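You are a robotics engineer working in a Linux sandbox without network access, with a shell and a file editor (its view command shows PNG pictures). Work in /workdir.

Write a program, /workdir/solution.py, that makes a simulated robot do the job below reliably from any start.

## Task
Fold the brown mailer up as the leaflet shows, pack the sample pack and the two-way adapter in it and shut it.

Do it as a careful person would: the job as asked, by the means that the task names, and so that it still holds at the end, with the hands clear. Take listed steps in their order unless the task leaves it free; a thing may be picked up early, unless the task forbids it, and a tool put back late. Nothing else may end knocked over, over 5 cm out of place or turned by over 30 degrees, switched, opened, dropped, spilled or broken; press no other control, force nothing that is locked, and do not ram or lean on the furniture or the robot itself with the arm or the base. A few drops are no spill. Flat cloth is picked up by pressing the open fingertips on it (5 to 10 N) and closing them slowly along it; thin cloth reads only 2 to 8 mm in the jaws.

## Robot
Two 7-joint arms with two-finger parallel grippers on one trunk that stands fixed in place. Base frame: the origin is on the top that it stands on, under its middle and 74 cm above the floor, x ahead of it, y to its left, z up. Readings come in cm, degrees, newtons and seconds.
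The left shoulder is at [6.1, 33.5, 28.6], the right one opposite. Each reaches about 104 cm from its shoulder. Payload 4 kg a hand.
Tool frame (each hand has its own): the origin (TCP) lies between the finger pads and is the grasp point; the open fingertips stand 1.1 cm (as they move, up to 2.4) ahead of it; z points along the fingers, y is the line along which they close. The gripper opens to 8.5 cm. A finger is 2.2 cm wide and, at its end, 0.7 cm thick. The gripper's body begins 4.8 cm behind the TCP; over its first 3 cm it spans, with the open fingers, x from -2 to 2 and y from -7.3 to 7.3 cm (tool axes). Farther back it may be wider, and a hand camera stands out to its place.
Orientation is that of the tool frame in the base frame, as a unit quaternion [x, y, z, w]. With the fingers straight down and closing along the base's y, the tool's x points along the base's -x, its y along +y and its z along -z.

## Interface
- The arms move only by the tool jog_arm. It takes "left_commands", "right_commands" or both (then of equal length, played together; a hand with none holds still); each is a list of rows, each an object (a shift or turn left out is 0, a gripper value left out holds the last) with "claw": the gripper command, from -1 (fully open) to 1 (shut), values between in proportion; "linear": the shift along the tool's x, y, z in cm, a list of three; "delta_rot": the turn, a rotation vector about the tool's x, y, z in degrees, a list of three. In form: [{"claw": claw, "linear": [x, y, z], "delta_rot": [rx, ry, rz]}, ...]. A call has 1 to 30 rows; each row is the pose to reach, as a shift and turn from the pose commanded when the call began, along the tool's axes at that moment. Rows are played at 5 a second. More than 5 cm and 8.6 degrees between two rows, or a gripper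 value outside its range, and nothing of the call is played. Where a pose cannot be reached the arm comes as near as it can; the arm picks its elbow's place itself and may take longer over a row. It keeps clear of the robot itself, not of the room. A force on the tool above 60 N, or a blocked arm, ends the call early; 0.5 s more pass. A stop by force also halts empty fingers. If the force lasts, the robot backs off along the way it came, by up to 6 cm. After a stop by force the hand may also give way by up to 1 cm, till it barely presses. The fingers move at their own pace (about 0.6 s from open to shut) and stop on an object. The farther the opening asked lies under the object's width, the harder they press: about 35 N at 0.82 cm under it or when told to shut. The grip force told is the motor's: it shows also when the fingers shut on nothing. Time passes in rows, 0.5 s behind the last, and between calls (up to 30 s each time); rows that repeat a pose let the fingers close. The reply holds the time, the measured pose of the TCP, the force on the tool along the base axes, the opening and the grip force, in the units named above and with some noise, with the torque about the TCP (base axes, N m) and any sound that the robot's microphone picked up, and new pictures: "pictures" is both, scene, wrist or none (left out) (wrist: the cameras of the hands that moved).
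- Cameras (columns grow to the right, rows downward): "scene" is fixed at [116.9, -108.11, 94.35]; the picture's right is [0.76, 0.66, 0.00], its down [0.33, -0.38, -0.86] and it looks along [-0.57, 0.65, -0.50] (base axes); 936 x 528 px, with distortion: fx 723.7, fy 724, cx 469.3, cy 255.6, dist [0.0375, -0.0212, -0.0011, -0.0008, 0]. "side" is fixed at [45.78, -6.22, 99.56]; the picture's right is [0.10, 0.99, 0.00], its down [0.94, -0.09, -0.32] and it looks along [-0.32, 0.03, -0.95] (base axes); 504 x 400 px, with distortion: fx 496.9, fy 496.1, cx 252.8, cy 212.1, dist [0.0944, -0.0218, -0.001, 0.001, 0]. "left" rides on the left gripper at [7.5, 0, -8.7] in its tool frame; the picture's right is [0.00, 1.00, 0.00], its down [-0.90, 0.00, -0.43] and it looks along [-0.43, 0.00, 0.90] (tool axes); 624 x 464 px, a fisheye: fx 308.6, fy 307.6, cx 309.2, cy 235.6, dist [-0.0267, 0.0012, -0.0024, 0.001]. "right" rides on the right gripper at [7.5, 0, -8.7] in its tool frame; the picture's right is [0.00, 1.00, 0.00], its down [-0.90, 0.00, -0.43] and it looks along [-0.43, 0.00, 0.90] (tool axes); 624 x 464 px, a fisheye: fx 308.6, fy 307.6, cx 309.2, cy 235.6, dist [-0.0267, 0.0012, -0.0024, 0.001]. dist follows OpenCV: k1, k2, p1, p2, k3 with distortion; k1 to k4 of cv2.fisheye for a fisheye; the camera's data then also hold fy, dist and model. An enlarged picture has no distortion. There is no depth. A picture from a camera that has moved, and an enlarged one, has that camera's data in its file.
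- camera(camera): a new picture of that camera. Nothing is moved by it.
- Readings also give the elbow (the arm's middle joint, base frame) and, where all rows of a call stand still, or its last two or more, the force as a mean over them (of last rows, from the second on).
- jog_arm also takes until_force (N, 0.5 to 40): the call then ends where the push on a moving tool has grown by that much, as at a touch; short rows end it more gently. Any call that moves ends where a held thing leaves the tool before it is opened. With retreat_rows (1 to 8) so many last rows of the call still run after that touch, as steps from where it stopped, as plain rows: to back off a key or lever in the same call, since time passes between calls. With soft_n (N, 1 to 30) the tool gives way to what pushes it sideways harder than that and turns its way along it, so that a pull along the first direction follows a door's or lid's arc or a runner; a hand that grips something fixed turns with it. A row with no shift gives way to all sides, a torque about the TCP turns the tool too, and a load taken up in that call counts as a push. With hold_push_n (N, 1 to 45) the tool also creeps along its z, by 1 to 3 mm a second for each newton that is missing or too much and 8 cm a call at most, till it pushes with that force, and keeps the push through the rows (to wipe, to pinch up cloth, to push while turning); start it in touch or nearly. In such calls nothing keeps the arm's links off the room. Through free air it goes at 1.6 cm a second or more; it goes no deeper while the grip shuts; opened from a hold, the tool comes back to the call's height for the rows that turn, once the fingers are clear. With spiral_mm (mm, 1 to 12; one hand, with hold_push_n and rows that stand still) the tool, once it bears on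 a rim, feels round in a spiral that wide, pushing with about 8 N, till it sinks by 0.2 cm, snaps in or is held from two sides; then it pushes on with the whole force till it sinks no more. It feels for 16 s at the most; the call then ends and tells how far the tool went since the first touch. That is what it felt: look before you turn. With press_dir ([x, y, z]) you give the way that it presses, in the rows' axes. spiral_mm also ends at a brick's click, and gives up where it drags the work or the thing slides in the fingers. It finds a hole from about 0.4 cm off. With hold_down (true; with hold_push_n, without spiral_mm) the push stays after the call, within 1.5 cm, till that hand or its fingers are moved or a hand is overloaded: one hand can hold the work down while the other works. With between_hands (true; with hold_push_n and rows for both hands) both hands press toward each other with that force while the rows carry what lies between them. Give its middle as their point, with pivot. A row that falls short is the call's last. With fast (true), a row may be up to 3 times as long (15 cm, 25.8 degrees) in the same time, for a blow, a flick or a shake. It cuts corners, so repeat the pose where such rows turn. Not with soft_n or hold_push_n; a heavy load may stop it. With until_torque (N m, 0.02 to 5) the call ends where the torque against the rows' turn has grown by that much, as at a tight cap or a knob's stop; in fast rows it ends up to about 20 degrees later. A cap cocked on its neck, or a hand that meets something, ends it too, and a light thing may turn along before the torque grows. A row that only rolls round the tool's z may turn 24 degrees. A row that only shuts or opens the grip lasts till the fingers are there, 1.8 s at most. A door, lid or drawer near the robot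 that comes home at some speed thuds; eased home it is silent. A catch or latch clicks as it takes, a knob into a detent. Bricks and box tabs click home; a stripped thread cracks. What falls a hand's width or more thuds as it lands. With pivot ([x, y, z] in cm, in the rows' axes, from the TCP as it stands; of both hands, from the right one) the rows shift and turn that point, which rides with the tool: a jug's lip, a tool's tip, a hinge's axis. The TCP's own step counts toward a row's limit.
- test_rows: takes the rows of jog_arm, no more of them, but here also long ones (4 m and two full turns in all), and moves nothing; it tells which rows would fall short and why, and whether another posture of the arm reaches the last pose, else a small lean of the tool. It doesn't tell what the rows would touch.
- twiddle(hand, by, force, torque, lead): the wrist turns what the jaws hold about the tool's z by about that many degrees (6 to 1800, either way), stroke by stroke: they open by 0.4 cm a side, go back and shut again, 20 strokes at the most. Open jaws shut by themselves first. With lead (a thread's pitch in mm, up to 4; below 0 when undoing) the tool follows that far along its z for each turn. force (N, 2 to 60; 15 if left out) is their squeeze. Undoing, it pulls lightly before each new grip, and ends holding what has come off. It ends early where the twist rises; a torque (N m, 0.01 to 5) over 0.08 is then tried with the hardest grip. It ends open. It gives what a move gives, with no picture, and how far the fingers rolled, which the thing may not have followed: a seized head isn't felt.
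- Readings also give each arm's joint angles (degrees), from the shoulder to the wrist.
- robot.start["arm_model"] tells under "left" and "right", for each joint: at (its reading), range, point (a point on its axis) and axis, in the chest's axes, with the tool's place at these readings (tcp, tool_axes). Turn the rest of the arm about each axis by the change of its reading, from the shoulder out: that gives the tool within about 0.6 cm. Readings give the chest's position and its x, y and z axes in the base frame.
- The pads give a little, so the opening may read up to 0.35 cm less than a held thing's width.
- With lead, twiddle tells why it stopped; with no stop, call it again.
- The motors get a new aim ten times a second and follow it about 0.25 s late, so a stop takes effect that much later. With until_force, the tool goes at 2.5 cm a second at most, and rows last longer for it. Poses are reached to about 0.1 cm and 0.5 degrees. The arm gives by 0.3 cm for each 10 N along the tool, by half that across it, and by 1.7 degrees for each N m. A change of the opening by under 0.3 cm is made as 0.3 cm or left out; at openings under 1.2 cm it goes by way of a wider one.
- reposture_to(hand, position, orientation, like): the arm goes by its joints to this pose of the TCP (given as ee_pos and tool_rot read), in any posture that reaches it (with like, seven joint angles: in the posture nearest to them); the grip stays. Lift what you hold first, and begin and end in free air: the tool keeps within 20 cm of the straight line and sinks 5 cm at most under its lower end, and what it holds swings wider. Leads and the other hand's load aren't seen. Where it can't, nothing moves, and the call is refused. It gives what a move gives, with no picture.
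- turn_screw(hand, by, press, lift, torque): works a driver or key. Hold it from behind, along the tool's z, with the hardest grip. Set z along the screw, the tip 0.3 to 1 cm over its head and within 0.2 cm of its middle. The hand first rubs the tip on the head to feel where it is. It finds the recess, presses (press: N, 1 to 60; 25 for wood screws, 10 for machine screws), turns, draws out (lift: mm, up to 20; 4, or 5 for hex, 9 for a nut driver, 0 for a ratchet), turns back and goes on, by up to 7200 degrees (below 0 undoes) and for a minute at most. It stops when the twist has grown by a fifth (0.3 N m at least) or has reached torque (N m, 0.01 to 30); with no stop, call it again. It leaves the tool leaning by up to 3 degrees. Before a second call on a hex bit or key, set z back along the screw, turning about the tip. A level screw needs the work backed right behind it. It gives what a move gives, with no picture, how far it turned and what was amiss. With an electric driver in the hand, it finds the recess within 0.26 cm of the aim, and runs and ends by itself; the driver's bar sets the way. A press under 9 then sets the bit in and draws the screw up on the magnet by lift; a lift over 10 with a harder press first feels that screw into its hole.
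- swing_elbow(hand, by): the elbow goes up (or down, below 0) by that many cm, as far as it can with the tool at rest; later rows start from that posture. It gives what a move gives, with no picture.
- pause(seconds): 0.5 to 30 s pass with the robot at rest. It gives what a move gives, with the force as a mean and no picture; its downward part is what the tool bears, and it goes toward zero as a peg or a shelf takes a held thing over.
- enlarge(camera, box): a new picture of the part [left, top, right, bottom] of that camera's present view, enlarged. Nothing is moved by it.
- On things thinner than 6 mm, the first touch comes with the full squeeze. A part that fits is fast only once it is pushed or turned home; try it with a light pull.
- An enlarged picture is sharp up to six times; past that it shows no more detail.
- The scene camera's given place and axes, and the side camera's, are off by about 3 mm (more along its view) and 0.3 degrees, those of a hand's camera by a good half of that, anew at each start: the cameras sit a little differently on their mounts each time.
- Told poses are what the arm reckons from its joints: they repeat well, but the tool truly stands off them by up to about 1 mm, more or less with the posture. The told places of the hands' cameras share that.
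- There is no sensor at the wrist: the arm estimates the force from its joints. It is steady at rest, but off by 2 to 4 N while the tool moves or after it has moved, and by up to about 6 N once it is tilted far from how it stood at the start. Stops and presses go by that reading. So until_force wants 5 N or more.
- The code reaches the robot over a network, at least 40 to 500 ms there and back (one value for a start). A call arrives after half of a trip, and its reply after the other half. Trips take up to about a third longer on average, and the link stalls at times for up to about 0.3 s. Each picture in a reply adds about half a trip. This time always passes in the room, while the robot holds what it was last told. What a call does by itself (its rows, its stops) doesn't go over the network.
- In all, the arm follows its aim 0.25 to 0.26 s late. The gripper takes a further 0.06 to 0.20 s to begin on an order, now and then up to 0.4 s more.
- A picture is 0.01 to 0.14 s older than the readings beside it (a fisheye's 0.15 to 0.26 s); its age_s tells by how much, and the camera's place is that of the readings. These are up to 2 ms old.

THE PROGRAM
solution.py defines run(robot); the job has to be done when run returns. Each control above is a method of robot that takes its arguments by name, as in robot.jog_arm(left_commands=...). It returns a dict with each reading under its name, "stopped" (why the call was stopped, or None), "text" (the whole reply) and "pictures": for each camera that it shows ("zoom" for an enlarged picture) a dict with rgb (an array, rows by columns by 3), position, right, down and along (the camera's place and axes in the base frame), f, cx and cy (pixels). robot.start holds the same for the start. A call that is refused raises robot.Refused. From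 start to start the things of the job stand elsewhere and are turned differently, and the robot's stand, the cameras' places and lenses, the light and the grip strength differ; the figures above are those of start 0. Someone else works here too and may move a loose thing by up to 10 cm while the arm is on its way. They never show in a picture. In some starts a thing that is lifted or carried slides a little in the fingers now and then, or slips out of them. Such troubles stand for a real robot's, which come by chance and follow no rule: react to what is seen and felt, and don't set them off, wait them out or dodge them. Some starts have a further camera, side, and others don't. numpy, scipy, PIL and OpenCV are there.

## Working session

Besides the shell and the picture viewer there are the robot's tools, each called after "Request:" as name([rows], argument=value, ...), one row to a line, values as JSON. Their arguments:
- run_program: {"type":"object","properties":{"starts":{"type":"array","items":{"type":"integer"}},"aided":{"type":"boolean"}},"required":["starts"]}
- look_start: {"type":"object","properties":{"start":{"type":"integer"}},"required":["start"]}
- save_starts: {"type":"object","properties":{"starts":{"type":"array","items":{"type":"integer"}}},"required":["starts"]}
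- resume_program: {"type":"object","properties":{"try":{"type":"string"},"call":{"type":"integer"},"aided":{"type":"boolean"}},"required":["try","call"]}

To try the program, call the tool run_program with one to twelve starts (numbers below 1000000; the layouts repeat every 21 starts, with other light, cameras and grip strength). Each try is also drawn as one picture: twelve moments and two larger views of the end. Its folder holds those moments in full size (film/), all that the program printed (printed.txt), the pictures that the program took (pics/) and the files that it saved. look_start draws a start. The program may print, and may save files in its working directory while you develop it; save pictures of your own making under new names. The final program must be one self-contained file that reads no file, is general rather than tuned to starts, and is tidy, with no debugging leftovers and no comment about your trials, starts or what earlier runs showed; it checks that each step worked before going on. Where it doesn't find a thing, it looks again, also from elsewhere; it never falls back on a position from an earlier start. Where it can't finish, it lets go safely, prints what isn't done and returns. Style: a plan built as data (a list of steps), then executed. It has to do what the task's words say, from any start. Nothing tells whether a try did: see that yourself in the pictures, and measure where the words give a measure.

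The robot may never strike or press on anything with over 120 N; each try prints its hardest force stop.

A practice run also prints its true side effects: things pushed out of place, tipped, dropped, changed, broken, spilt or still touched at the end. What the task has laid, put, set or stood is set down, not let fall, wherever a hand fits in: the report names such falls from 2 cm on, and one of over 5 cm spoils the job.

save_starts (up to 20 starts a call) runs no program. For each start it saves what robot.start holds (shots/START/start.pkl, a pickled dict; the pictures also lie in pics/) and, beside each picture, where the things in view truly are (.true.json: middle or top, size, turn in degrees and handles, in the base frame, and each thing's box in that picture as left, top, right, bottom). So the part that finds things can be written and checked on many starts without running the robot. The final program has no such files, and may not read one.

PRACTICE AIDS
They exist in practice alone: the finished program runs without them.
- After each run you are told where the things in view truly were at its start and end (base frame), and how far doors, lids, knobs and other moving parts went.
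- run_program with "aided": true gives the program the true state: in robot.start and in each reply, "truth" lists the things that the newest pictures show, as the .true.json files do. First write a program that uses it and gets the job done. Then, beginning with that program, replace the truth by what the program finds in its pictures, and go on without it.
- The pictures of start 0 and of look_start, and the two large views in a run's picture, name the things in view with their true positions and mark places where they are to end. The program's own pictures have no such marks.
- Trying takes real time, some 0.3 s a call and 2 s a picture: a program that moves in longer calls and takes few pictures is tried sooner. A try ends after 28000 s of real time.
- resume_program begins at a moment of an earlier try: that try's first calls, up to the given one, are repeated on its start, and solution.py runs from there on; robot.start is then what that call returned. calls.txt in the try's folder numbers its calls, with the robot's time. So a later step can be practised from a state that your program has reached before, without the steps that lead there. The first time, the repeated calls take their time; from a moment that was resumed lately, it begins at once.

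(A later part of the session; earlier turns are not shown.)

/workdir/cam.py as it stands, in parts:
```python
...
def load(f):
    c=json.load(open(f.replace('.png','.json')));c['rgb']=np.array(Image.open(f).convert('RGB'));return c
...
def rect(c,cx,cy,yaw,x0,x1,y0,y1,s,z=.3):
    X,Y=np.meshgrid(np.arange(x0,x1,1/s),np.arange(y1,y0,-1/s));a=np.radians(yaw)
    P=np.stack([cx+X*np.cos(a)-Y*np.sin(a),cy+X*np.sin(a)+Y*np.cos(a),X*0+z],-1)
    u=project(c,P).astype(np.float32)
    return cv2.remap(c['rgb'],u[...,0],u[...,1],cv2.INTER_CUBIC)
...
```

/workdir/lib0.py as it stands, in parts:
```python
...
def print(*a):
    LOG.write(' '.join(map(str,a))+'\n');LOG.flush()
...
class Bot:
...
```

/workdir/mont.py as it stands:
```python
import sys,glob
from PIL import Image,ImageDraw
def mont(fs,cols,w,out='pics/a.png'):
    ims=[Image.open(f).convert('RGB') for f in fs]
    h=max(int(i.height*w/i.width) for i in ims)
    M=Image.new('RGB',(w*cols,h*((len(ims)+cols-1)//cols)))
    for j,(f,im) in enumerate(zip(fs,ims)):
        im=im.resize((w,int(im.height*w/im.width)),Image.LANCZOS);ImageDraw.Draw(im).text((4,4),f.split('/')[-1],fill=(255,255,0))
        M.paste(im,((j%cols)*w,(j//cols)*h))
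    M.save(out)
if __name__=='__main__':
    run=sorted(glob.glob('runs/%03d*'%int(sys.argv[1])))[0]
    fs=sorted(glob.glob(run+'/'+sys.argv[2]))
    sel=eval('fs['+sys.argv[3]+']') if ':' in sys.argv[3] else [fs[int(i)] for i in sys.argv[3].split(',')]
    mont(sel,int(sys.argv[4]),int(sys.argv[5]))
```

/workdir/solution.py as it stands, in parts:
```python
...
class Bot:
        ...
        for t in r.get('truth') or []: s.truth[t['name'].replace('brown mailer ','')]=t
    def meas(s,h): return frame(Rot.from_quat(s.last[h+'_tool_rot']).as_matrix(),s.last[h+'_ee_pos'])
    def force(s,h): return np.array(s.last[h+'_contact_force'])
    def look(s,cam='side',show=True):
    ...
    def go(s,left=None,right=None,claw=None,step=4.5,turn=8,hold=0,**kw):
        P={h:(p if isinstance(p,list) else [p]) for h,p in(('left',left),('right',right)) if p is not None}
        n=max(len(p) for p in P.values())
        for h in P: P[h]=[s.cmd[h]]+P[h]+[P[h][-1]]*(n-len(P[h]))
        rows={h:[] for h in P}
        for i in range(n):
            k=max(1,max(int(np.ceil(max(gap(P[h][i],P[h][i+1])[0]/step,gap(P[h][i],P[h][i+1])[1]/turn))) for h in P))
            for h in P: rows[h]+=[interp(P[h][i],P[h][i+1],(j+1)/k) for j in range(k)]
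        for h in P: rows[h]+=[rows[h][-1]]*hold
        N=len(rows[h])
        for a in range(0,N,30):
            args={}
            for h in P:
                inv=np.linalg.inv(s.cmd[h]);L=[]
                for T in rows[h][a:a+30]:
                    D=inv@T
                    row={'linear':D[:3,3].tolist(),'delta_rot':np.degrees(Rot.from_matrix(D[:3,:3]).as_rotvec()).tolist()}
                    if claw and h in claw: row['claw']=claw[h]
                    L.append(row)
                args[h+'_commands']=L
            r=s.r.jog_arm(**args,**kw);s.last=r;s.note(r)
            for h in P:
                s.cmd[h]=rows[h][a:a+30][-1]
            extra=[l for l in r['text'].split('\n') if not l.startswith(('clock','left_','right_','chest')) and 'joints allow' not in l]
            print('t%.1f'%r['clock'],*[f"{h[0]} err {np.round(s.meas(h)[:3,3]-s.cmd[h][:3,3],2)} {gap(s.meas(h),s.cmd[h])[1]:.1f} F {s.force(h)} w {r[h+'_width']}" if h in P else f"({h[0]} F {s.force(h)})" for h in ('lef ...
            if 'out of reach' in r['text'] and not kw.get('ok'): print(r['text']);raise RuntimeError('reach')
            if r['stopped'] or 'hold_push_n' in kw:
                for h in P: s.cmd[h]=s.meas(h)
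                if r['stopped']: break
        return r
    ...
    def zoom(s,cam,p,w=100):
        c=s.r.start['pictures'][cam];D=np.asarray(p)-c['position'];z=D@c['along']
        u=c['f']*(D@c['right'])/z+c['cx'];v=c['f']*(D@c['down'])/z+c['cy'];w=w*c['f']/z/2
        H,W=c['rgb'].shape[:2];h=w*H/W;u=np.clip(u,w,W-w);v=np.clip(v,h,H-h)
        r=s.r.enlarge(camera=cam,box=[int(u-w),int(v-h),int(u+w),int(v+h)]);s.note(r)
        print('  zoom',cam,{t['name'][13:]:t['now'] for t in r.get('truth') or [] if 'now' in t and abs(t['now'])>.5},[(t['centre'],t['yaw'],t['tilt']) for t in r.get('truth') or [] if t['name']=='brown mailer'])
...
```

```bash
cd /workdir; tail -n +8 runs/009*/log.txt | cut -c1-280 | sed 's/\[(\[23.*//'|head -72; python3 mont.py 9 'pics/*zoom.png' 0,1 2 800
```

```text
t16.6 (l F [-2.7  4.7 29.5]) r err [ 0.46 -0.1   0.85] 0.3 F [ 4.6 -5.9 19.6] w 0.0
t18.4 (l F [-2.7  4.8 29.4]) r err [0.09 0.   0.13] 0.2 F [ 0.7 -1.3  4.1] w 0.0
pause 0 2.384185791015625e-06
  zoom scene {'front wall': 134.4} 
t20.4 (l F [-2.7  4.8 29.8]) r err [ 0.03 -0.   -0.03] 0.2 F [-0.9 -0.9  0.5] w 0.0
  zoom scene {'front wall': 68.8, 'left front ear': -0.6, 'right front ear': -0.6} 
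t22.4 (l F [-2.5  4.6 29.6]) r err [0.11 0.04 0.1 ] 0.3 F [1.7 0.6 3.7] w 0.0
pause 10 15.085224151611328
  zoom scene {'front wall': 134.6, 'right front ear': -0.9, 'left front ear': -0.9} 
t35.0 (l F [-2.4  4.7 29.5]) r err [ 0.    0.01 -0.02] 0.2 F [-1.  -0.3  0.7] w 0.0
  zoom scene {'front wall': 79.8, 'left front ear': -0.9, 'right front ear': -0.9} 
t36.9 (l F [-2.3  4.7 29.4]) r err [0.06 0.02 0.11] 0.3 F [2.3 0.5 0.1] w 0.0
pause 20 32.32133746147156
  zoom scene {'front wall': 134.7, 'right front ear': -0.9, 'left front ear': -0.9} 
t59.5 (l F [-2.3  4.3 29.4]) r err [ 0.04 -0.01  0.  ] 0.2 F [-0.2 -0.2  0.8] w 0.0
  zoom scene {'front wall': 80.0, 'left front ear': -0.9, 'right front ear': -0.9} 
t61.5 (l F [-2.1  4.4 29.4]) r err [0.11 0.01 0.06] 0.3 F [ 2.9 -1.5  1.8] w 0.0
pause 30 47.25506639480591
  zoom scene {'front wall': 134.7, 'right front ear': -1.1, 'left front ear': -1.1} 
t94.0 (l F [-2.3  4.  29. ]) r err [ 0.01 -0.07  0.03] 0.2 F [-1.  -0.4 -0.7] w 0.0
  zoom scene {'front wall': 80.1, 'left front ear': -1.1, 'right front ear': -1.1} 
t96.0 (l F [-2.3  4.  29.2]) r err [0.08 0.03 0.06] 0.2 F [ 0.7 -0.7  2.6] w 0.0
pause 60 95.8914783000946
  zoom scene {'front wall': 134.6, 'right front ear': -1.1, 'left front ear': -1.1} 
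t159.3 (l F [-2.2  3.2 28.9]) r err [ 0.01 -0.    0.01] 0.2 F [-0.6  0.1  0.8] w 0.0
  zoom scene {'front wall': 80.1, 'left front ear': -1.1, 'right front ear': -1.1} 
t161.2 (l F [-2.   3.3 28.9]) r err [0.27 0.06 0.25] 0.5 F [ 6.2 -2.4  4.3] w 0.0
pause 0 2.86102294921875e-06
  zoom scene {'front wall': 139.8, 'right front ear': -9.5, 'left front ear': -9.5} 
t163.2 (l F [-2.1  3.3 28.9]) r err [-0.02  0.03  0.  ] 0.2 F [-1.2 -1.  -0.3] w 0.0
  zoom scene {'front wall': 81.3} 
t165.2 (l F [-2.1  3.3 29.1]) r err [0.23 0.04 0.25] 0.4 F [ 3.9 -1.1  6.1] w 0.0
pause 30 42.43805265426636
  zoom scene {'front wall': 140.6, 'right front ear': -11.9, 'left front ear': -11.9} 
t197.8 (l F [-2.2  3.1 28.9]) r err [ 0.01 -0.01 -0.01] 0.2 F [-0.2 -0.5 -0.2] w 0.0
  zoom scene {'front wall': 83.8} 
t198.9 (l F [-2.2  3.2 28.8]) r err [ 0.01 -0.    0.07] 0.2 F [-0.7 -0.6 -0.4] w 0.0
t202.0 l err [ 0.04  0.04 -1.11] 0.2 F [-0.4  1.1 -1. ] w 0.0 r err [-0.05 -0.03  0.03] 0.4 F [-0.6 -0.8  1.3] w 0.0
t202.8 l err [ 0.04  0.04 -1.15] 0.4 F [-0.6  1.1 -1.2] w 0.0 (r F [-0.7 -0.5  1.4])
90 0 3 left hand would fall short: row 11, 12, 13, 14, 15, 16, 17, 18, 19, 20, 21, 22, 23, 24, 25, 26, 27 (row 11: the arm would meet the robot's body; short by 0.5 cm and 0.0 degrees; no clear posture reaches the last pose from here; it does with the tool turned by 
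90 0 15 left hand would fall short: row 15, 16, 17, 18, 19, 20, 21, 22, 23, 24, 25, 26, 27 (row 15: the arm would meet the robot's body; short by 0.4 cm and 0.0 degrees; no clear posture reaches the last pose from here)
90 4 3 left hand would fall short: row 13, 14, 15, 16, 17, 18, 19, 20, 21, 22, 23, 24, 25, 26, 27 (row 13: the arm would meet the robot's body; short by 1.0 cm and 0.0 degrees; no clear posture reaches the last pose from here; it does with the tool turned by [0.0, -1
90 4 15 left hand would fall short: row 20, 21, 22, 23, 24, 25, 26, 27 (row 20: the arm would meet the robot's body; short by 1.2 cm and 0.0 degrees; no clear posture reaches the last pose from here; it does with the tool turned by [0.0, -30.0, 0.0] degrees about the 
90 8 3 left hand would fall short: row 17, 18, 19, 20, 21, 22, 23, 24, 25, 26, 27 (row 17: the arm would meet the robot's body; short by 1.2 cm and 0.0 degrees; no clear posture reaches the last pose from here; it does with the tool turned by [0.0, -15.0, 0.0] degree
90 8 15 left hand would fall short: row 20, 21, 22, 23, 24, 25, 26, 27 (row 20: the arm would meet the robot's body; short by 1.1 cm and 0.0 degrees; no clear posture reaches the last pose from here; it does with the tool turned by [-11.0, -11.0, 0.0] degrees about th
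90 12 3 left hand would fall short: row 6, 7, 8, 9, 10, 11, 12, 13, 14, 15, 16, 17, 18, 19, 20, 21, 22, 23, 24, 25, 26, 27 (row 6: joint 4 at its end (1 is at the shoulder); short by 1.1 cm and 0.0 degrees; another posture of the arm reaches the last pose)
90 12 15 every row is in reach
90 16 3 left hand would fall short: row 2, 3, 4, 5, 6, 7, 8, 9, 10, 11, 12, 13, 14, 15, 16, 17, 18, 19, 20, 21, 22, 23, 24, 25, 26, 27 (row 2: joint 4 at its end (1 is at the shoulder); short by 4.7 cm and 0.0 degrees; no clear posture reaches the last pose from here;
90 16 15 every row is in reach
t206.7 l err [ 0.04  0.06 -1.14] 0.4 F [ 0.   1.2 -0.5] w 0.0 (r F [-0.5 -0.5  1.3])
180 0 3 left hand would fall short: row 13, 14, 15, 16, 17, 18, 19, 20, 21, 22, 23, 24, 25, 26, 27 (row 13: the arm would meet the robot's body; short by 0.5 cm and 0.0 degrees; no clear posture reaches the last pose from here; it does with the tool turned by [30.0, 0
180 0 15 left hand would fall short: row 17, 18, 19, 20, 21, 22, 23, 24, 25, 26, 27 (row 17: the arm would meet the robot's body; short by 1.1 cm and 0.0 degrees; no clear posture reaches the last pose from here; it does with the tool turned by [30.0, 0.0, 0.0] degrees
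180 4 3 left hand would fall short: row 14, 15, 16, 17, 18, 19, 20, 21, 22, 23, 24, 25, 26, 27 (row 14: the arm would meet the robot's body; short by 0.6 cm and 0.0 degrees; no clear posture reaches the last pose from here; it does with the tool turned by [-11.0, -11.
180 4 15 left hand would fall short: row 20, 21, 22, 23, 24, 25, 26, 27 (row 20: the arm would meet the robot's body; short by 1.2 cm and 0.0 degrees; no clear posture reaches the last pose from here; it does with the tool turned by [-11.0, -11.0, 0.0] degrees about th
180 8 3 left hand would fall short: row 17, 18, 19, 20, 21, 22, 23, 24, 25, 26, 27 (row 17: the arm would meet the robot's body; short by 0.9 cm and 0.0 degrees; another posture of the arm reaches the last pose)
180 8 15 every row is in reach
180 12 3 left hand would fall short: row 6, 7, 8, 9, 10, 11, 12, 13, 14, 15, 16, 17, 18, 19, 20, 21, 22, 23, 24 (row 6: joint 4 at its end (1 is at the shoulder); short by 1.1 cm and 0.0 degrees; another posture of the arm reaches the last pose)
180 12 15 every row is in reach
180 16 3 left hand would fall short: row 2, 3, 4, 5, 6, 7, 8, 9, 10, 11, 12, 13, 14, 15, 16, 17, 18, 19, 20, 21, 22, 23, 24, 25, 26, 27 (row 2: joint 4 at its end (1 is at the shoulder); short by 4.7 cm and 0.0 degrees; no clear posture reaches the last pose from here;
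180 16 15 every row is in reach
```

View /workdir/pics/a.png

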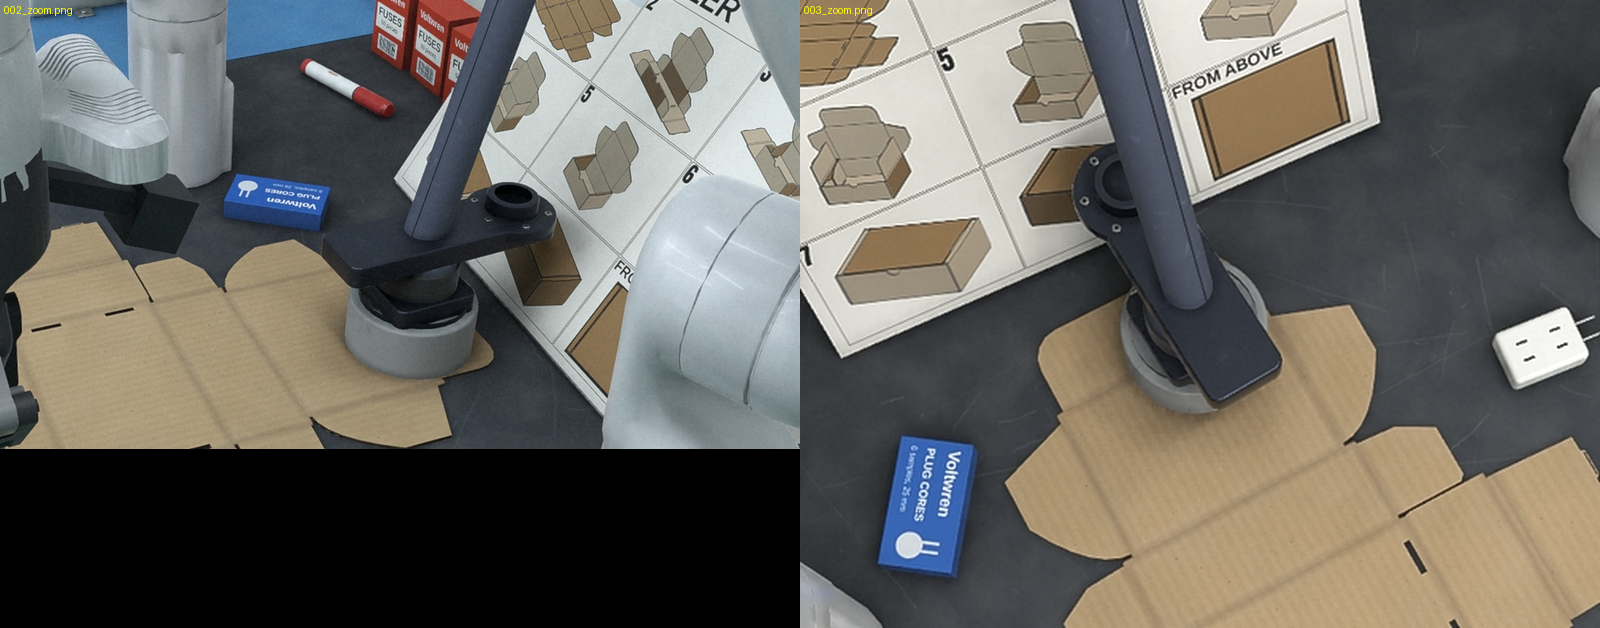

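```bash
cd /workdir
cat > edge.py <<'E'
from cam import *
import glob,pickle
out={}
for i in range(20):
    c=load(f'shots/{i}/pics/000_side.png')
    th={}
    for f in glob.glob(f'shots/{i}/pics/*.true.json'):
        for t in json.load(open(f))['things']: th[t['name']]=t
    m=th['brown mailer']
    im=rect(c,0,0,0,-30,70,-50,50,3,0).astype(float)
    g=(im[...,1]>1.12*im[...,0])&(im[...,1]>1.08*im[...,2])&(im[...,1]>70)
    d=(im.max(2)<110)&(im.max(2)>25)&(im.max(2)-im.min(2)<22)
    X,Y=np.meshgrid(np.arange(-30,70,1/3),np.arange(50,-50,-1/3))
    near=np.hypot(X-m['centre'][0],Y-m['centre'][1])<35
    best=(1e9,)
    for a in np.arange(-180,180,1.):
        s=X*np.cos(np.radians(a))+Y*np.sin(np.radians(a))
        hg=np.histogram(s[g&near],np.arange(-60,80,.5))[0];hd=np.histogram(s[d&near],np.arange(-60,80,.5))[0]
        cost=np.cumsum(hg)+hd.sum()-np.cumsum(hd);k=cost.argmin()
        if cost[k]<best[0]: best=(cost[k],a,-59.5+k*.5)
    _,a,dd=best;n=np.array([np.cos(np.radians(a)),np.sin(np.radians(a))]);t=np.array([-n[1],n[0]])
    f=lambda nm:np.round([dd-n@th[nm]['centre'][:2],t@(np.array(th[nm]['centre'][:2])-m['centre'][:2])],1)
    print(i,'edge normal',a,'dist',dd,'mailer',m['centre'][:2],m['yaw'],'in',f('brown mailer')[0],'rel yaw',(m['yaw']-90-a+180)%360-180,'pack',f('sample pack'),'adp',f('two-way adapter'))
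    out[i]=(a,dd)
pickle.dump(out,open('edges.pkl','wb'))
E
python3 edge.py
```

```text
0 edge normal 0.0 dist 38.0 mailer [19.3, -5.1] 114.0 in 18.7 rel yaw 24.0 pack [ 20.8 -28.6] adp [15.9 31.3]
1 edge normal 1.0 dist 38.0 mailer [23.4, 5.0] 103.0 in 14.5 rel yaw 12.0 pack [ 36.  -24.8] adp [20.7 30.4]
2 edge normal 0.0 dist 43.0 mailer [24.1, 10.6] 93.0 in 18.9 rel yaw 3.0 pack [ 17.4 -36. ] adp [15.7 31.1]
3 edge normal 0.0 dist 37.5 mailer [18.3, -4.1] 56.0 in 19.2 rel yaw -34.0 pack [ 13.8 -25.9] adp [16.9 33.6]
4 edge normal 0.0 dist 42.5 mailer [30.2, 6.9] 79.0 in 12.3 rel yaw -11.0 pack [ 38.6 -23.9] adp [15.7 37.2]
5 edge normal 0.0 dist 37.5 mailer [22.9, 9.8] 96.0 in 14.6 rel yaw 6.0 pack [ 19.2 -42.6] adp [13.2 30.1]
6 edge normal 1.0 dist 34.0 mailer [15.5, 6.4] 88.0 in 18.4 rel yaw -3.0 pack [ 33.3 -27. ] adp [11.2 25.9]
7 edge normal 0.0 dist 42.5 mailer [29.7, 3.4] 110.0 in 12.8 rel yaw 20.0 pack [ 19.2 -34.8] adp [ 8.2 28.4]
8 edge normal 0.0 dist 38.5 mailer [23.0, -5.2] 66.0 in 15.5 rel yaw -24.0 pack [ 12.3 -24.7] adp [22.2 29. ]
9 edge normal 0.0 dist 38.0 mailer [26.1, -1.2] 113.0 in 11.9 rel yaw 23.0 pack [ 20.2 -29.4] adp [17.6 26.9]
10 edge normal 0.0 dist 37.5 mailer [20.3, 2.2] 79.0 in 17.2 rel yaw -11.0 pack [ 13.9 -39.3] adp [16.1 36.6]
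11 edge normal 0.0 dist 38.0 mailer [19.4, 7.9] 85.0 in 18.6 rel yaw -5.0 pack [ 18.5 -48.4] adp [15.1 31.1]
12 edge normal 179.0 dist 8.5 mailer [9.7, 15.8] -98.0 in 17.9 rel yaw -7.0 pack [ 30.9 -25.7] adp [28.3 44.1]
13 edge normal 0.0 dist 37.5 mailer [23.5, -3.8] 87.0 in 14.0 rel yaw -3.0 pack [ 36.8 -17.8] adp [24.5 24.9]
14 edge normal 0.0 dist 38.0 mailer [20.8, -4.5] 120.0 in 17.2 rel yaw 30.0 pack [  9.7 -28.8] adp [31.2 27.4]
15 edge normal 0.0 dist 32.5 mailer [16.7, -12.4] 65.0 in 15.8 rel yaw -25.0 pack [ 11.6 -27.5] adp [32.2 36.1]
16 edge normal 1.0 dist 38.0 mailer [17.5, -1.7] 128.0 in 20.5 rel yaw 37.0 pack [ 20.1 -28.6] adp [13.4 30.9]
17 edge normal -1.0 dist 38.0 mailer [18.4, -5.1] 123.0 in 19.5 rel yaw 34.0 pack [ 10.7 -26.3] adp [12.2 28.7]
18 edge normal 0.0 dist 28.5 mailer [13.9, 12.7] 106.0 in 14.6 rel yaw 16.0 pack [ 19.2 -28.1] adp [29.3 34.2]
19 edge normal 0.0 dist 43.0 mailer [21.0, 13.6] 124.0 in 22.0 rel yaw 34.0 pack [ 21.8 -36.2] adp [11.7 18.7]
```

```bash
cd /workdir
cat > lib1.py <<'E'
import numpy as np, time
from scipy.spatial.transform import Rotation as Rot
LOG=open('log.txt','w')
def print(*a):
    LOG.write(' '.join(map(str,a))+'\n');LOG.flush()
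HANDS=('left','right')
def sin(d): return np.sin(np.radians(d))
def cos(d): return np.cos(np.radians(d))
def turn(v): return Rot.from_rotvec(np.radians(v)).as_matrix()
def axes(p): return turn([-p[5],p[4],0])@turn([0,0,p[3]])@np.diag([1.,-1,-1])
def matrix(p):
    T=np.eye(4);T[:3,:3]=axes(p);T[:3,3]=p[:3]-2.4*T[:3,2];return T
def unpack(R,tcp,near):
    up=-R[:,2];s=np.hypot(up[0],up[1]);lean=up[:2]/max(s,1e-9)*np.degrees(np.arctan2(s,up[2]))
    x=turn([lean[1],-lean[0],0])@R[:,0];c=np.degrees(np.arctan2(x[1],x[0]))
    return np.r_[tcp+2.4*R[:,2],near+(c-near+180)%360-180,lean]
class Bot:
    def __init__(s,robot):
        s.r=robot;s.last=robot.start;s.truth={};s.cams={};s.note(robot.start);s.cmd={}
        for h,g in zip(HANDS,(1,-1)):
            p=np.array(s.last[h+'_ee_pos']);az=np.degrees(np.arctan2(p[1]-33*g,p[0]-6))
            s.cmd[h]=s.meas(h,az-g*s.last[h+'_joint angles'][6])
    def note(s,r):
        for t in r.get('truth') or []: s.truth[t['name'].replace('brown mailer ','')]=t
        for k,v in (r.get('pictures') or {}).items(): s.cams[k]=v
    def meas(s,h,near=None): return unpack(Rot.from_quat(s.last[h+'_tool_rot']).as_matrix(),np.array(s.last[h+'_ee_pos']),s.cmd[h][3] if near is None else near)
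    def force(s,h): return np.array(s.last[h+'_contact_force'])
    def go(s,step=4.5,hold=0,sync=False,claw=None,ok=False,**kw):
        P={h:kw.pop(h) for h in HANDS if h in kw}
        P={h:(p if isinstance(p,list) else [p]) for h,p in P.items()}
        n=max(len(p) for p in P.values())
        for h in P: P[h]=[s.cmd[h]]+P[h]+[P[h][-1]]*(n-len(P[h]))
        rows={h:[] for h in P}
        for i in range(n):
            k=1
            for h in P:
                d=P[h][i+1]-P[h][i];ang=abs(d[3])+np.hypot(d[4],d[5])
                k=max(k,int(np.ceil(max((np.linalg.norm(d[:3])+2.4*np.radians(np.hypot(d[4],d[5])))/step,ang/8.3))))
            for h in P: rows[h]+=[P[h][i]+(P[h][i+1]-P[h][i])*(j+1)/k for j in range(k)]
        for h in P: rows[h]+=[rows[h][-1]]*hold
        for a in range(0,len(rows[h]),30):
            args={}
            for h in P:
                inv=np.linalg.inv(matrix(s.cmd[h]));L=[]
                for p in rows[h][a:a+30]:
                    D=inv@matrix(p)
                    row={'linear':D[:3,3].tolist(),'delta_rot':np.degrees(Rot.from_matrix(D[:3,:3]).as_rotvec()).tolist()}
                    if claw and h in claw: row['claw']=claw[h]
                    L.append(row)
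                args[h+'_commands']=L
            r=s.r.jog_arm(**args,**kw);s.last=r;s.note(r)
            for h in P: s.cmd[h]=rows[h][a:a+30][-1].copy()
            extra=[l for l in r['text'].split('\n') if not l.startswith(('clock','left_','right_','chest')) and 'joints allow' not in l]
            print('t%.0f'%r['clock'],*[f"{h[0].upper()} e{np.round((s.meas(h)-s.cmd[h])[:3],2)} F{s.force(h)} w{r[h+'_width']}" for h in P],*[e[:150] for e in extra])
            if 'out of reach' in r['text'] and not ok: print(r['text']);raise RuntimeError('reach')
            if r['stopped']: break
        if sync or r['stopped'] or 'hold_push_n' in kw:
            for h in P: s.cmd[h]=s.meas(h)
        return r
    def press(s,h,n=30): return s.go(**{h:s.cmd[h]},hold=4,hold_push_n=n,hold_down=True)
    def rise(s,h,dz=3): return s.go(**{h:s.cmd[h]+[0,0,dz,0,0,0]},sync=True)
    def zoom(s,cam,p=None,w=55):
        if cam not in s.cams: s.note(s.r.camera(camera=cam))
        if p is None: p=[*s.truth['brown mailer']['centre'][:2],6]
        c=s.cams[cam];D=np.asarray(p)-c['position'];z=D@c['along']
        u=c['f']*(D@c['right'])/z+c['cx'];v=c['f']*(D@c['down'])/z+c['cy'];w=w*c['f']/z/2
        H,W=c['rgb'].shape[:2];w=min(w,W/2);h=w*H/W;u=np.clip(u,w,W-w);v=np.clip(v,h,H-h)
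        r=s.r.enlarge(camera=cam,box=[int(u-w),int(v-h),int(u+w),int(v+h)]);s.note(r)
        ab=lambda n:''.join(w[0] if w!='wing' else 'W' for w in n.split()[2:])
        print('  Z',' '.join(f"{ab(t['name'])}={t['now']}" for t in r.get('truth') or [] if 'now' in t and abs(t['now'])>1.5),[(t['centre'],t['yaw'],t['tilt']) for t in r.get('truth') or [] if t['name']=='brown mailer'])
class Box:
    def __init__(s,x,y,yaw): s.x,s.y,s.yaw=x,y,yaw
    def __call__(s,x,y,z,c=-90,lx=0,ly=0):
        a,b=cos(s.yaw),sin(s.yaw)
        return np.array([s.x+a*x-b*y,s.y+b*x+a*y,z,s.yaw+c,a*lx-b*ly,b*lx+a*ly])
def true_box(b):
    m=b.truth['brown mailer'];return Box(*m['centre'][:2],m['yaw'])
def pose(x,y,z,c=0,lx=0,ly=0): return np.array([x,y,z,c,lx,ly],float)
E
cat > e5.py <<'E'
def run(robot):
    b=Bot(robot);B=true_box(b)
    def Z(): b.zoom('scene')
    b.go(left=pose(35,22,22,0),right=pose(38,-22,22,0),claw={'left':1,'right':1},sync=True)
    b.go(left=[B(6,2,10),B(6,2,.6)],right=[B(-5,-14,10),B(-5,-14,1)],sync=True)
    b.press('left')
    def A(a,L): return B(-5,-5.9-L*cos(a)-1.1,L*sin(a))
    def C(a,L): return B(-5,-5.9-(L*cos(a)+1.1+.15*sin(a)),.15+L*sin(a)-.15*cos(a))
    b.go(right=[B(-5,-14,0),A(0,5.5)],step=.5,hold=1)
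    b.go(right=[A(a,5.5) for a in range(5,56,5)]+[C(a,5.3) for a in range(60,131,10)]+[C(142,5.3)],hold=1)
    robot.pause(seconds=5);Z()
    b.go(right=[C(a,5.3) for a in (120,100,80,60)]+[B(-5,-10,10)],sync=True)
    b.rise('left');Z()
    B=true_box(b);f=b.truth['front wall']['now']
    def G(B,th,om,r=3.3,press=0):
        L=11.8-press
        return B(-5,5.9-L*cos(th)-r*cos(om),.15+L*sin(th)+r*sin(om),0,0,om-90)
    b.go(left=pose(25,18,15,30),right=G(B,0,f,9),claw={'right':.3},sync=True)
    b.go(right=G(B,0,f))
    b.go(right=b.cmd['right'],claw={'right':1},hold=2)
    B2=Box(31,-4,90)
    b.go(right=G(B2,0,f),step=1.5);Z()
    B=B2
    b.go(left=[B(7.5,13.5,10,0),B(7.5,13.5,.6,0)],sync=True)
    b.press('left',20)
    for th in (30,60,90):
        b.go(right=[G(B,t,f+(95-f)*t/90,press=.4*max(0,t-45)/45) for t in np.linspace(th-25,th,6)],hold=1);Z()
    b.rise('left');b.go(left=pose(20,18,15,70),sync=True);Z()
    for th in (105,120,130,138):
        b.go(right=[G(B,t,95+(th-90)*.5,press=.4) for t in np.linspace(th-10,th,3)],hold=1);Z()
    robot.pause(seconds=6)
    b.go(right=[G(B,t,95+(t-90)*.5,press=.2) for t in np.linspace(130,90,6)]);Z()
    b.go(right=[G(B,t,f+(95-f)*t/90) for t in np.linspace(85,45,6)]);Z()
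    b.go(right=[G(B,t,f+(95-f)*t/90) for t in np.linspace(40,0,6)]);Z()
    b.go(right=b.cmd['right'],claw={'right':.3},hold=2)
    b.go(right=G(B,0,f,10),sync=True);Z();b.zoom('side')
E
cat lib1.py e5.py > solution.py
```

```text
(no output)
```

Request:
run_program(starts=[13], aided=true)

```text
start 13: the program crashed; ended at 29 s after 11 calls; force stops 0; side effects: none; picture: runs/010_start13/film.png
truly, at the start (base frame, cm): brown mailer middle [23.5, -3.8, 0.2], turned 87.0 degrees; sample pack middle [0.7, -21.6, 1.0], turned -39.0 degrees; brown mailer inside top [23.1, -3.8, 0.3], turned 87.0 degrees; two-way adapter middle [13.0, 21.1, 1.0], turned 81.0 degrees; brown mailer right front ear middle [32.9, 7.3, 0.2], turned to -0.0 degrees (shut 90.0, open 0.0); brown mailer left front ear middle [31.8, -15.9, 0.2], turned to -0.0 degrees (shut 90.0, open 0.0); brown mailer right inner wall middle [24.4, 15.6, 0.2], turned to 0.0 degrees (shut 90.0, open 0.0); brown mailer right wall top middle [24.3, 12.1, 0.2], turned to 0.0 degrees (shut 90.0, open 0.0); brown mailer right outer wall middle [24.1, 8.7, 0.2], turned to -0.0 degrees (shut 90.0, open 0.0); brown mailer front wall middle [32.5, -4.3, 0.2], turned to 0.0 degrees (shut 90.0, open 0.0); brown mailer left inner wall middle [22.5, -23.2, 0.2], turned to 0.0 degrees (shut 90.0, open 0.0); brown mailer left wall top middle [22.7, -19.8, 0.2], turned to 0.0 degrees (shut 90.0, open 0.0); brown mailer left outer wall middle [22.8, -16.3, 0.2], turned to -0.0 degrees (shut 90.0, open 0.0); brown mailer right back ear middle [15.1, 8.2, 0.2], turned to 0.0 degrees (shut 90.0, open 0.0); brown mailer back wall middle [14.4, -3.4, 0.2], turned to -0.0 degrees (shut 90.0,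 open 0.0); brown mailer left back ear middle [14.0, -15.0, 0.2], turned to 0.0 degrees (shut 90.0, open 0.0)
truly, at the end (base frame, cm): brown mailer middle [23.3, -3.9, 0.2], turned 86.0 degrees; sample pack middle [0.7, -21.6, 1.0], turned -39.0 degrees; brown mailer inside top [22.9, -3.9, 0.3], turned 86.0 degrees; two-way adapter middle [13.0, 21.1, 1.0], turned 81.0 degrees; brown mailer front wall middle [32.3, -4.5, 0.2], turned to 0.0 degrees (shut 90.0, open 0.0); brown mailer left front ear middle [31.5, -16.0, 0.2], turned to -0.0 degrees (shut 90.0, open 0.0); brown mailer right inner wall middle [24.6, 15.5, 0.2], turned to -0.0 degrees (shut 90.0, open 0.0); brown mailer right wall top middle [24.3, 12.1, 0.2], turned to -0.0 degrees (shut 90.0, open 0.0); brown mailer right outer wall middle [24.1, 8.6, 0.2], turned to 0.0 degrees (shut 90.0, open 0.0); brown mailer left outer wall middle [22.6, -16.4, 0.2], turned to 0.0 degrees (shut 90.0, open 0.0); brown mailer right front ear middle [33.0, 7.1, 0.2], turned to 0.0 degrees (shut 90.0, open 0.0); brown mailer right back ear middle [15.2, 8.3, 0.2], turned to 0.0 degrees (shut 90.0, open 0.0); brown mailer left wall top middle [22.3, -19.8, 0.2], turned to -0.0 degrees (shut 90.0, open 0.0); brown mailer left inner wall middle [22.1, -23.3, 0.2], turned to -0.0 degrees (shut 90.0, open 0.0); brown mailer right lid wing middle [6.0, 7.8, 0.2], turned to 0.0 degrees (shut 90.0, open 0.0); brown mailer back wall middle [14.3, -3.3, 0.2], turned to 0.0 degrees (shut 90.0, open 0.0)
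truly, parts that move: brown mailer right front ear turns from 90 (shut) to 0 (open) degrees: -0 at the start, -0 to -0 on the way, 0 at the end; brown mailer left front ear turns from 90 (shut) to 0 (open) degrees: -0 at the start, -0 to -0 on the way, -0 at the end; brown mailer right inner wall turns from 90 (shut) to 0 (open) degrees: 0 at the start, 0 to 0 on the way, -0 at the end; brown mailer right wall top turns from 90 (shut) to 0 (open) degrees: 0 at the start, 0 to 0 on the way, -0 at the end; brown mailer right outer wall turns from 90 (shut) to 0 (open) degrees: -0 at the start, -0 to -0 on the way, 0 at the end; brown mailer front wall turns from 90 (shut) to 0 (open) degrees: 0 at the start, 0 to 1.1 on the way, 0 at the end; brown mailer left inner wall turns from 90 (shut) to 0 (open) degrees: 0 at the start, 0 to 0 on the way, -0 at the end; brown mailer left wall top turns from 90 (shut) to 0 (open) degrees: 0 at the start, 0 to 0 on the way, -0 at the end
Traceback (most recent call last):
  File "solution.py", line 96, in run
    b.go(left=pose(25,18,15,30),right=G(B,0,f,9),claw={'right':.3},sync=True)
    ~~~~^^^^^^^^^^^^^^^^^^^^^^^^^^^^^^^^^^^^^^^^^^^^^^^^^^^^^^^^^^^^^^^^^^^^^
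  File "solution.py", line 55, in go
    if 'out of reach' in r['text'] and not ok: print(r['text']);raise RuntimeError('reach')
                                                                ^^^^^^^^^^^^^^^^^^^^^^^^^^^
RuntimeError: reach
```

```bash
cd /workdir; tail -n +6 runs/010*/log.txt | cut -c1-280 |head -52; python3 mont.py 10 'pics/*zoom.png' 2: 4 480
```

```text
  Z  [([23.3, -3.9, 0.2], 86.0, 0)]
t24 R e[-0.02 -0.03  0.07] F[-0.5 -0.7 -1.2] w0.0
t24 L e[ 0.06 -0.01 -1.1 ] F[-0.1 -0.1 -0.9] w0.0
  Z  [([23.3, -3.9, 0.2], 86.0, 0)]
t29 L e[-0.41 -2.14 -1.76] F[ 0.5 -1.4 -0.8] w0.0 R e[-0.62  0.1   1.79] F[ 0.3 -1.6  2.8] w3.0 right hand out of reach, approached as far as the arm can: row 19 (row 19: joint 6 at its end (1 is at the shoulder); short by 0.5 cm and 5.0 degrees)
clock: 29.0
left_ee_pos: [24.59, 15.86, 15.64]
left_tool_rot: [0.975, 0.221, 0.0, -0.001]
left_contact_force: [0.5, -1.4, -0.8]
left_wrist_torque: [0.0, 0.09, 0.14]
left_width: 0.0
left_grasp_force: 17.1
left_joint angles: [31.1, 7.0, -12.5, 132.3, 2.4, 40.9, -70.9]
left_elbow: [10.6, 30.91, 70.41]
right_ee_pos: [39.49, -10.01, 2.6]
right_tool_rot: [0.653, 0.46, -0.463, -0.385]
right_contact_force: [0.3, -1.6, 2.8]
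right_wrist_torque: [-0.13, 0.1, 0.17]
right_width: 3.0
right_grasp_force: 0.0
right_joint angles: [6.1, 92.7, -42.5, 41.2, 5.5, 117.8, 34.6]
right_elbow: [47.91, -29.19, 27.0]
right hand out of reach, approached as far as the arm can: row 19 (row 19: joint 6 at its end (1 is at the shoulder); short by 0.5 cm and 5.0 degrees)
left joints allow a turn about the tool's z of: [340.0, -110.0]
right joints allow a turn about the tool's z of: [220.0, -140.0]
chest position: [-0.0, -0.01, 28.59]
chest axes: [[1.0, 0.0, 0.0], [0.0, 1.0, 0.0], [0.0, 0.0, 1.0]]Traceback (most recent call last):
  File "/workdir/mont.py", line 15, in <module>
    mont(sel,int(sys.argv[4]),int(sys.argv[5]))
    ~~~~^^^^^^^^^^^^^^^^^^^^^^^^^^^^^^^^^^^^^^^
  File "/workdir/mont.py", line 5, in mont
    h=max(int(i.height*w/i.width) for i in ims)
ValueError: max() iterable argument is empty
```

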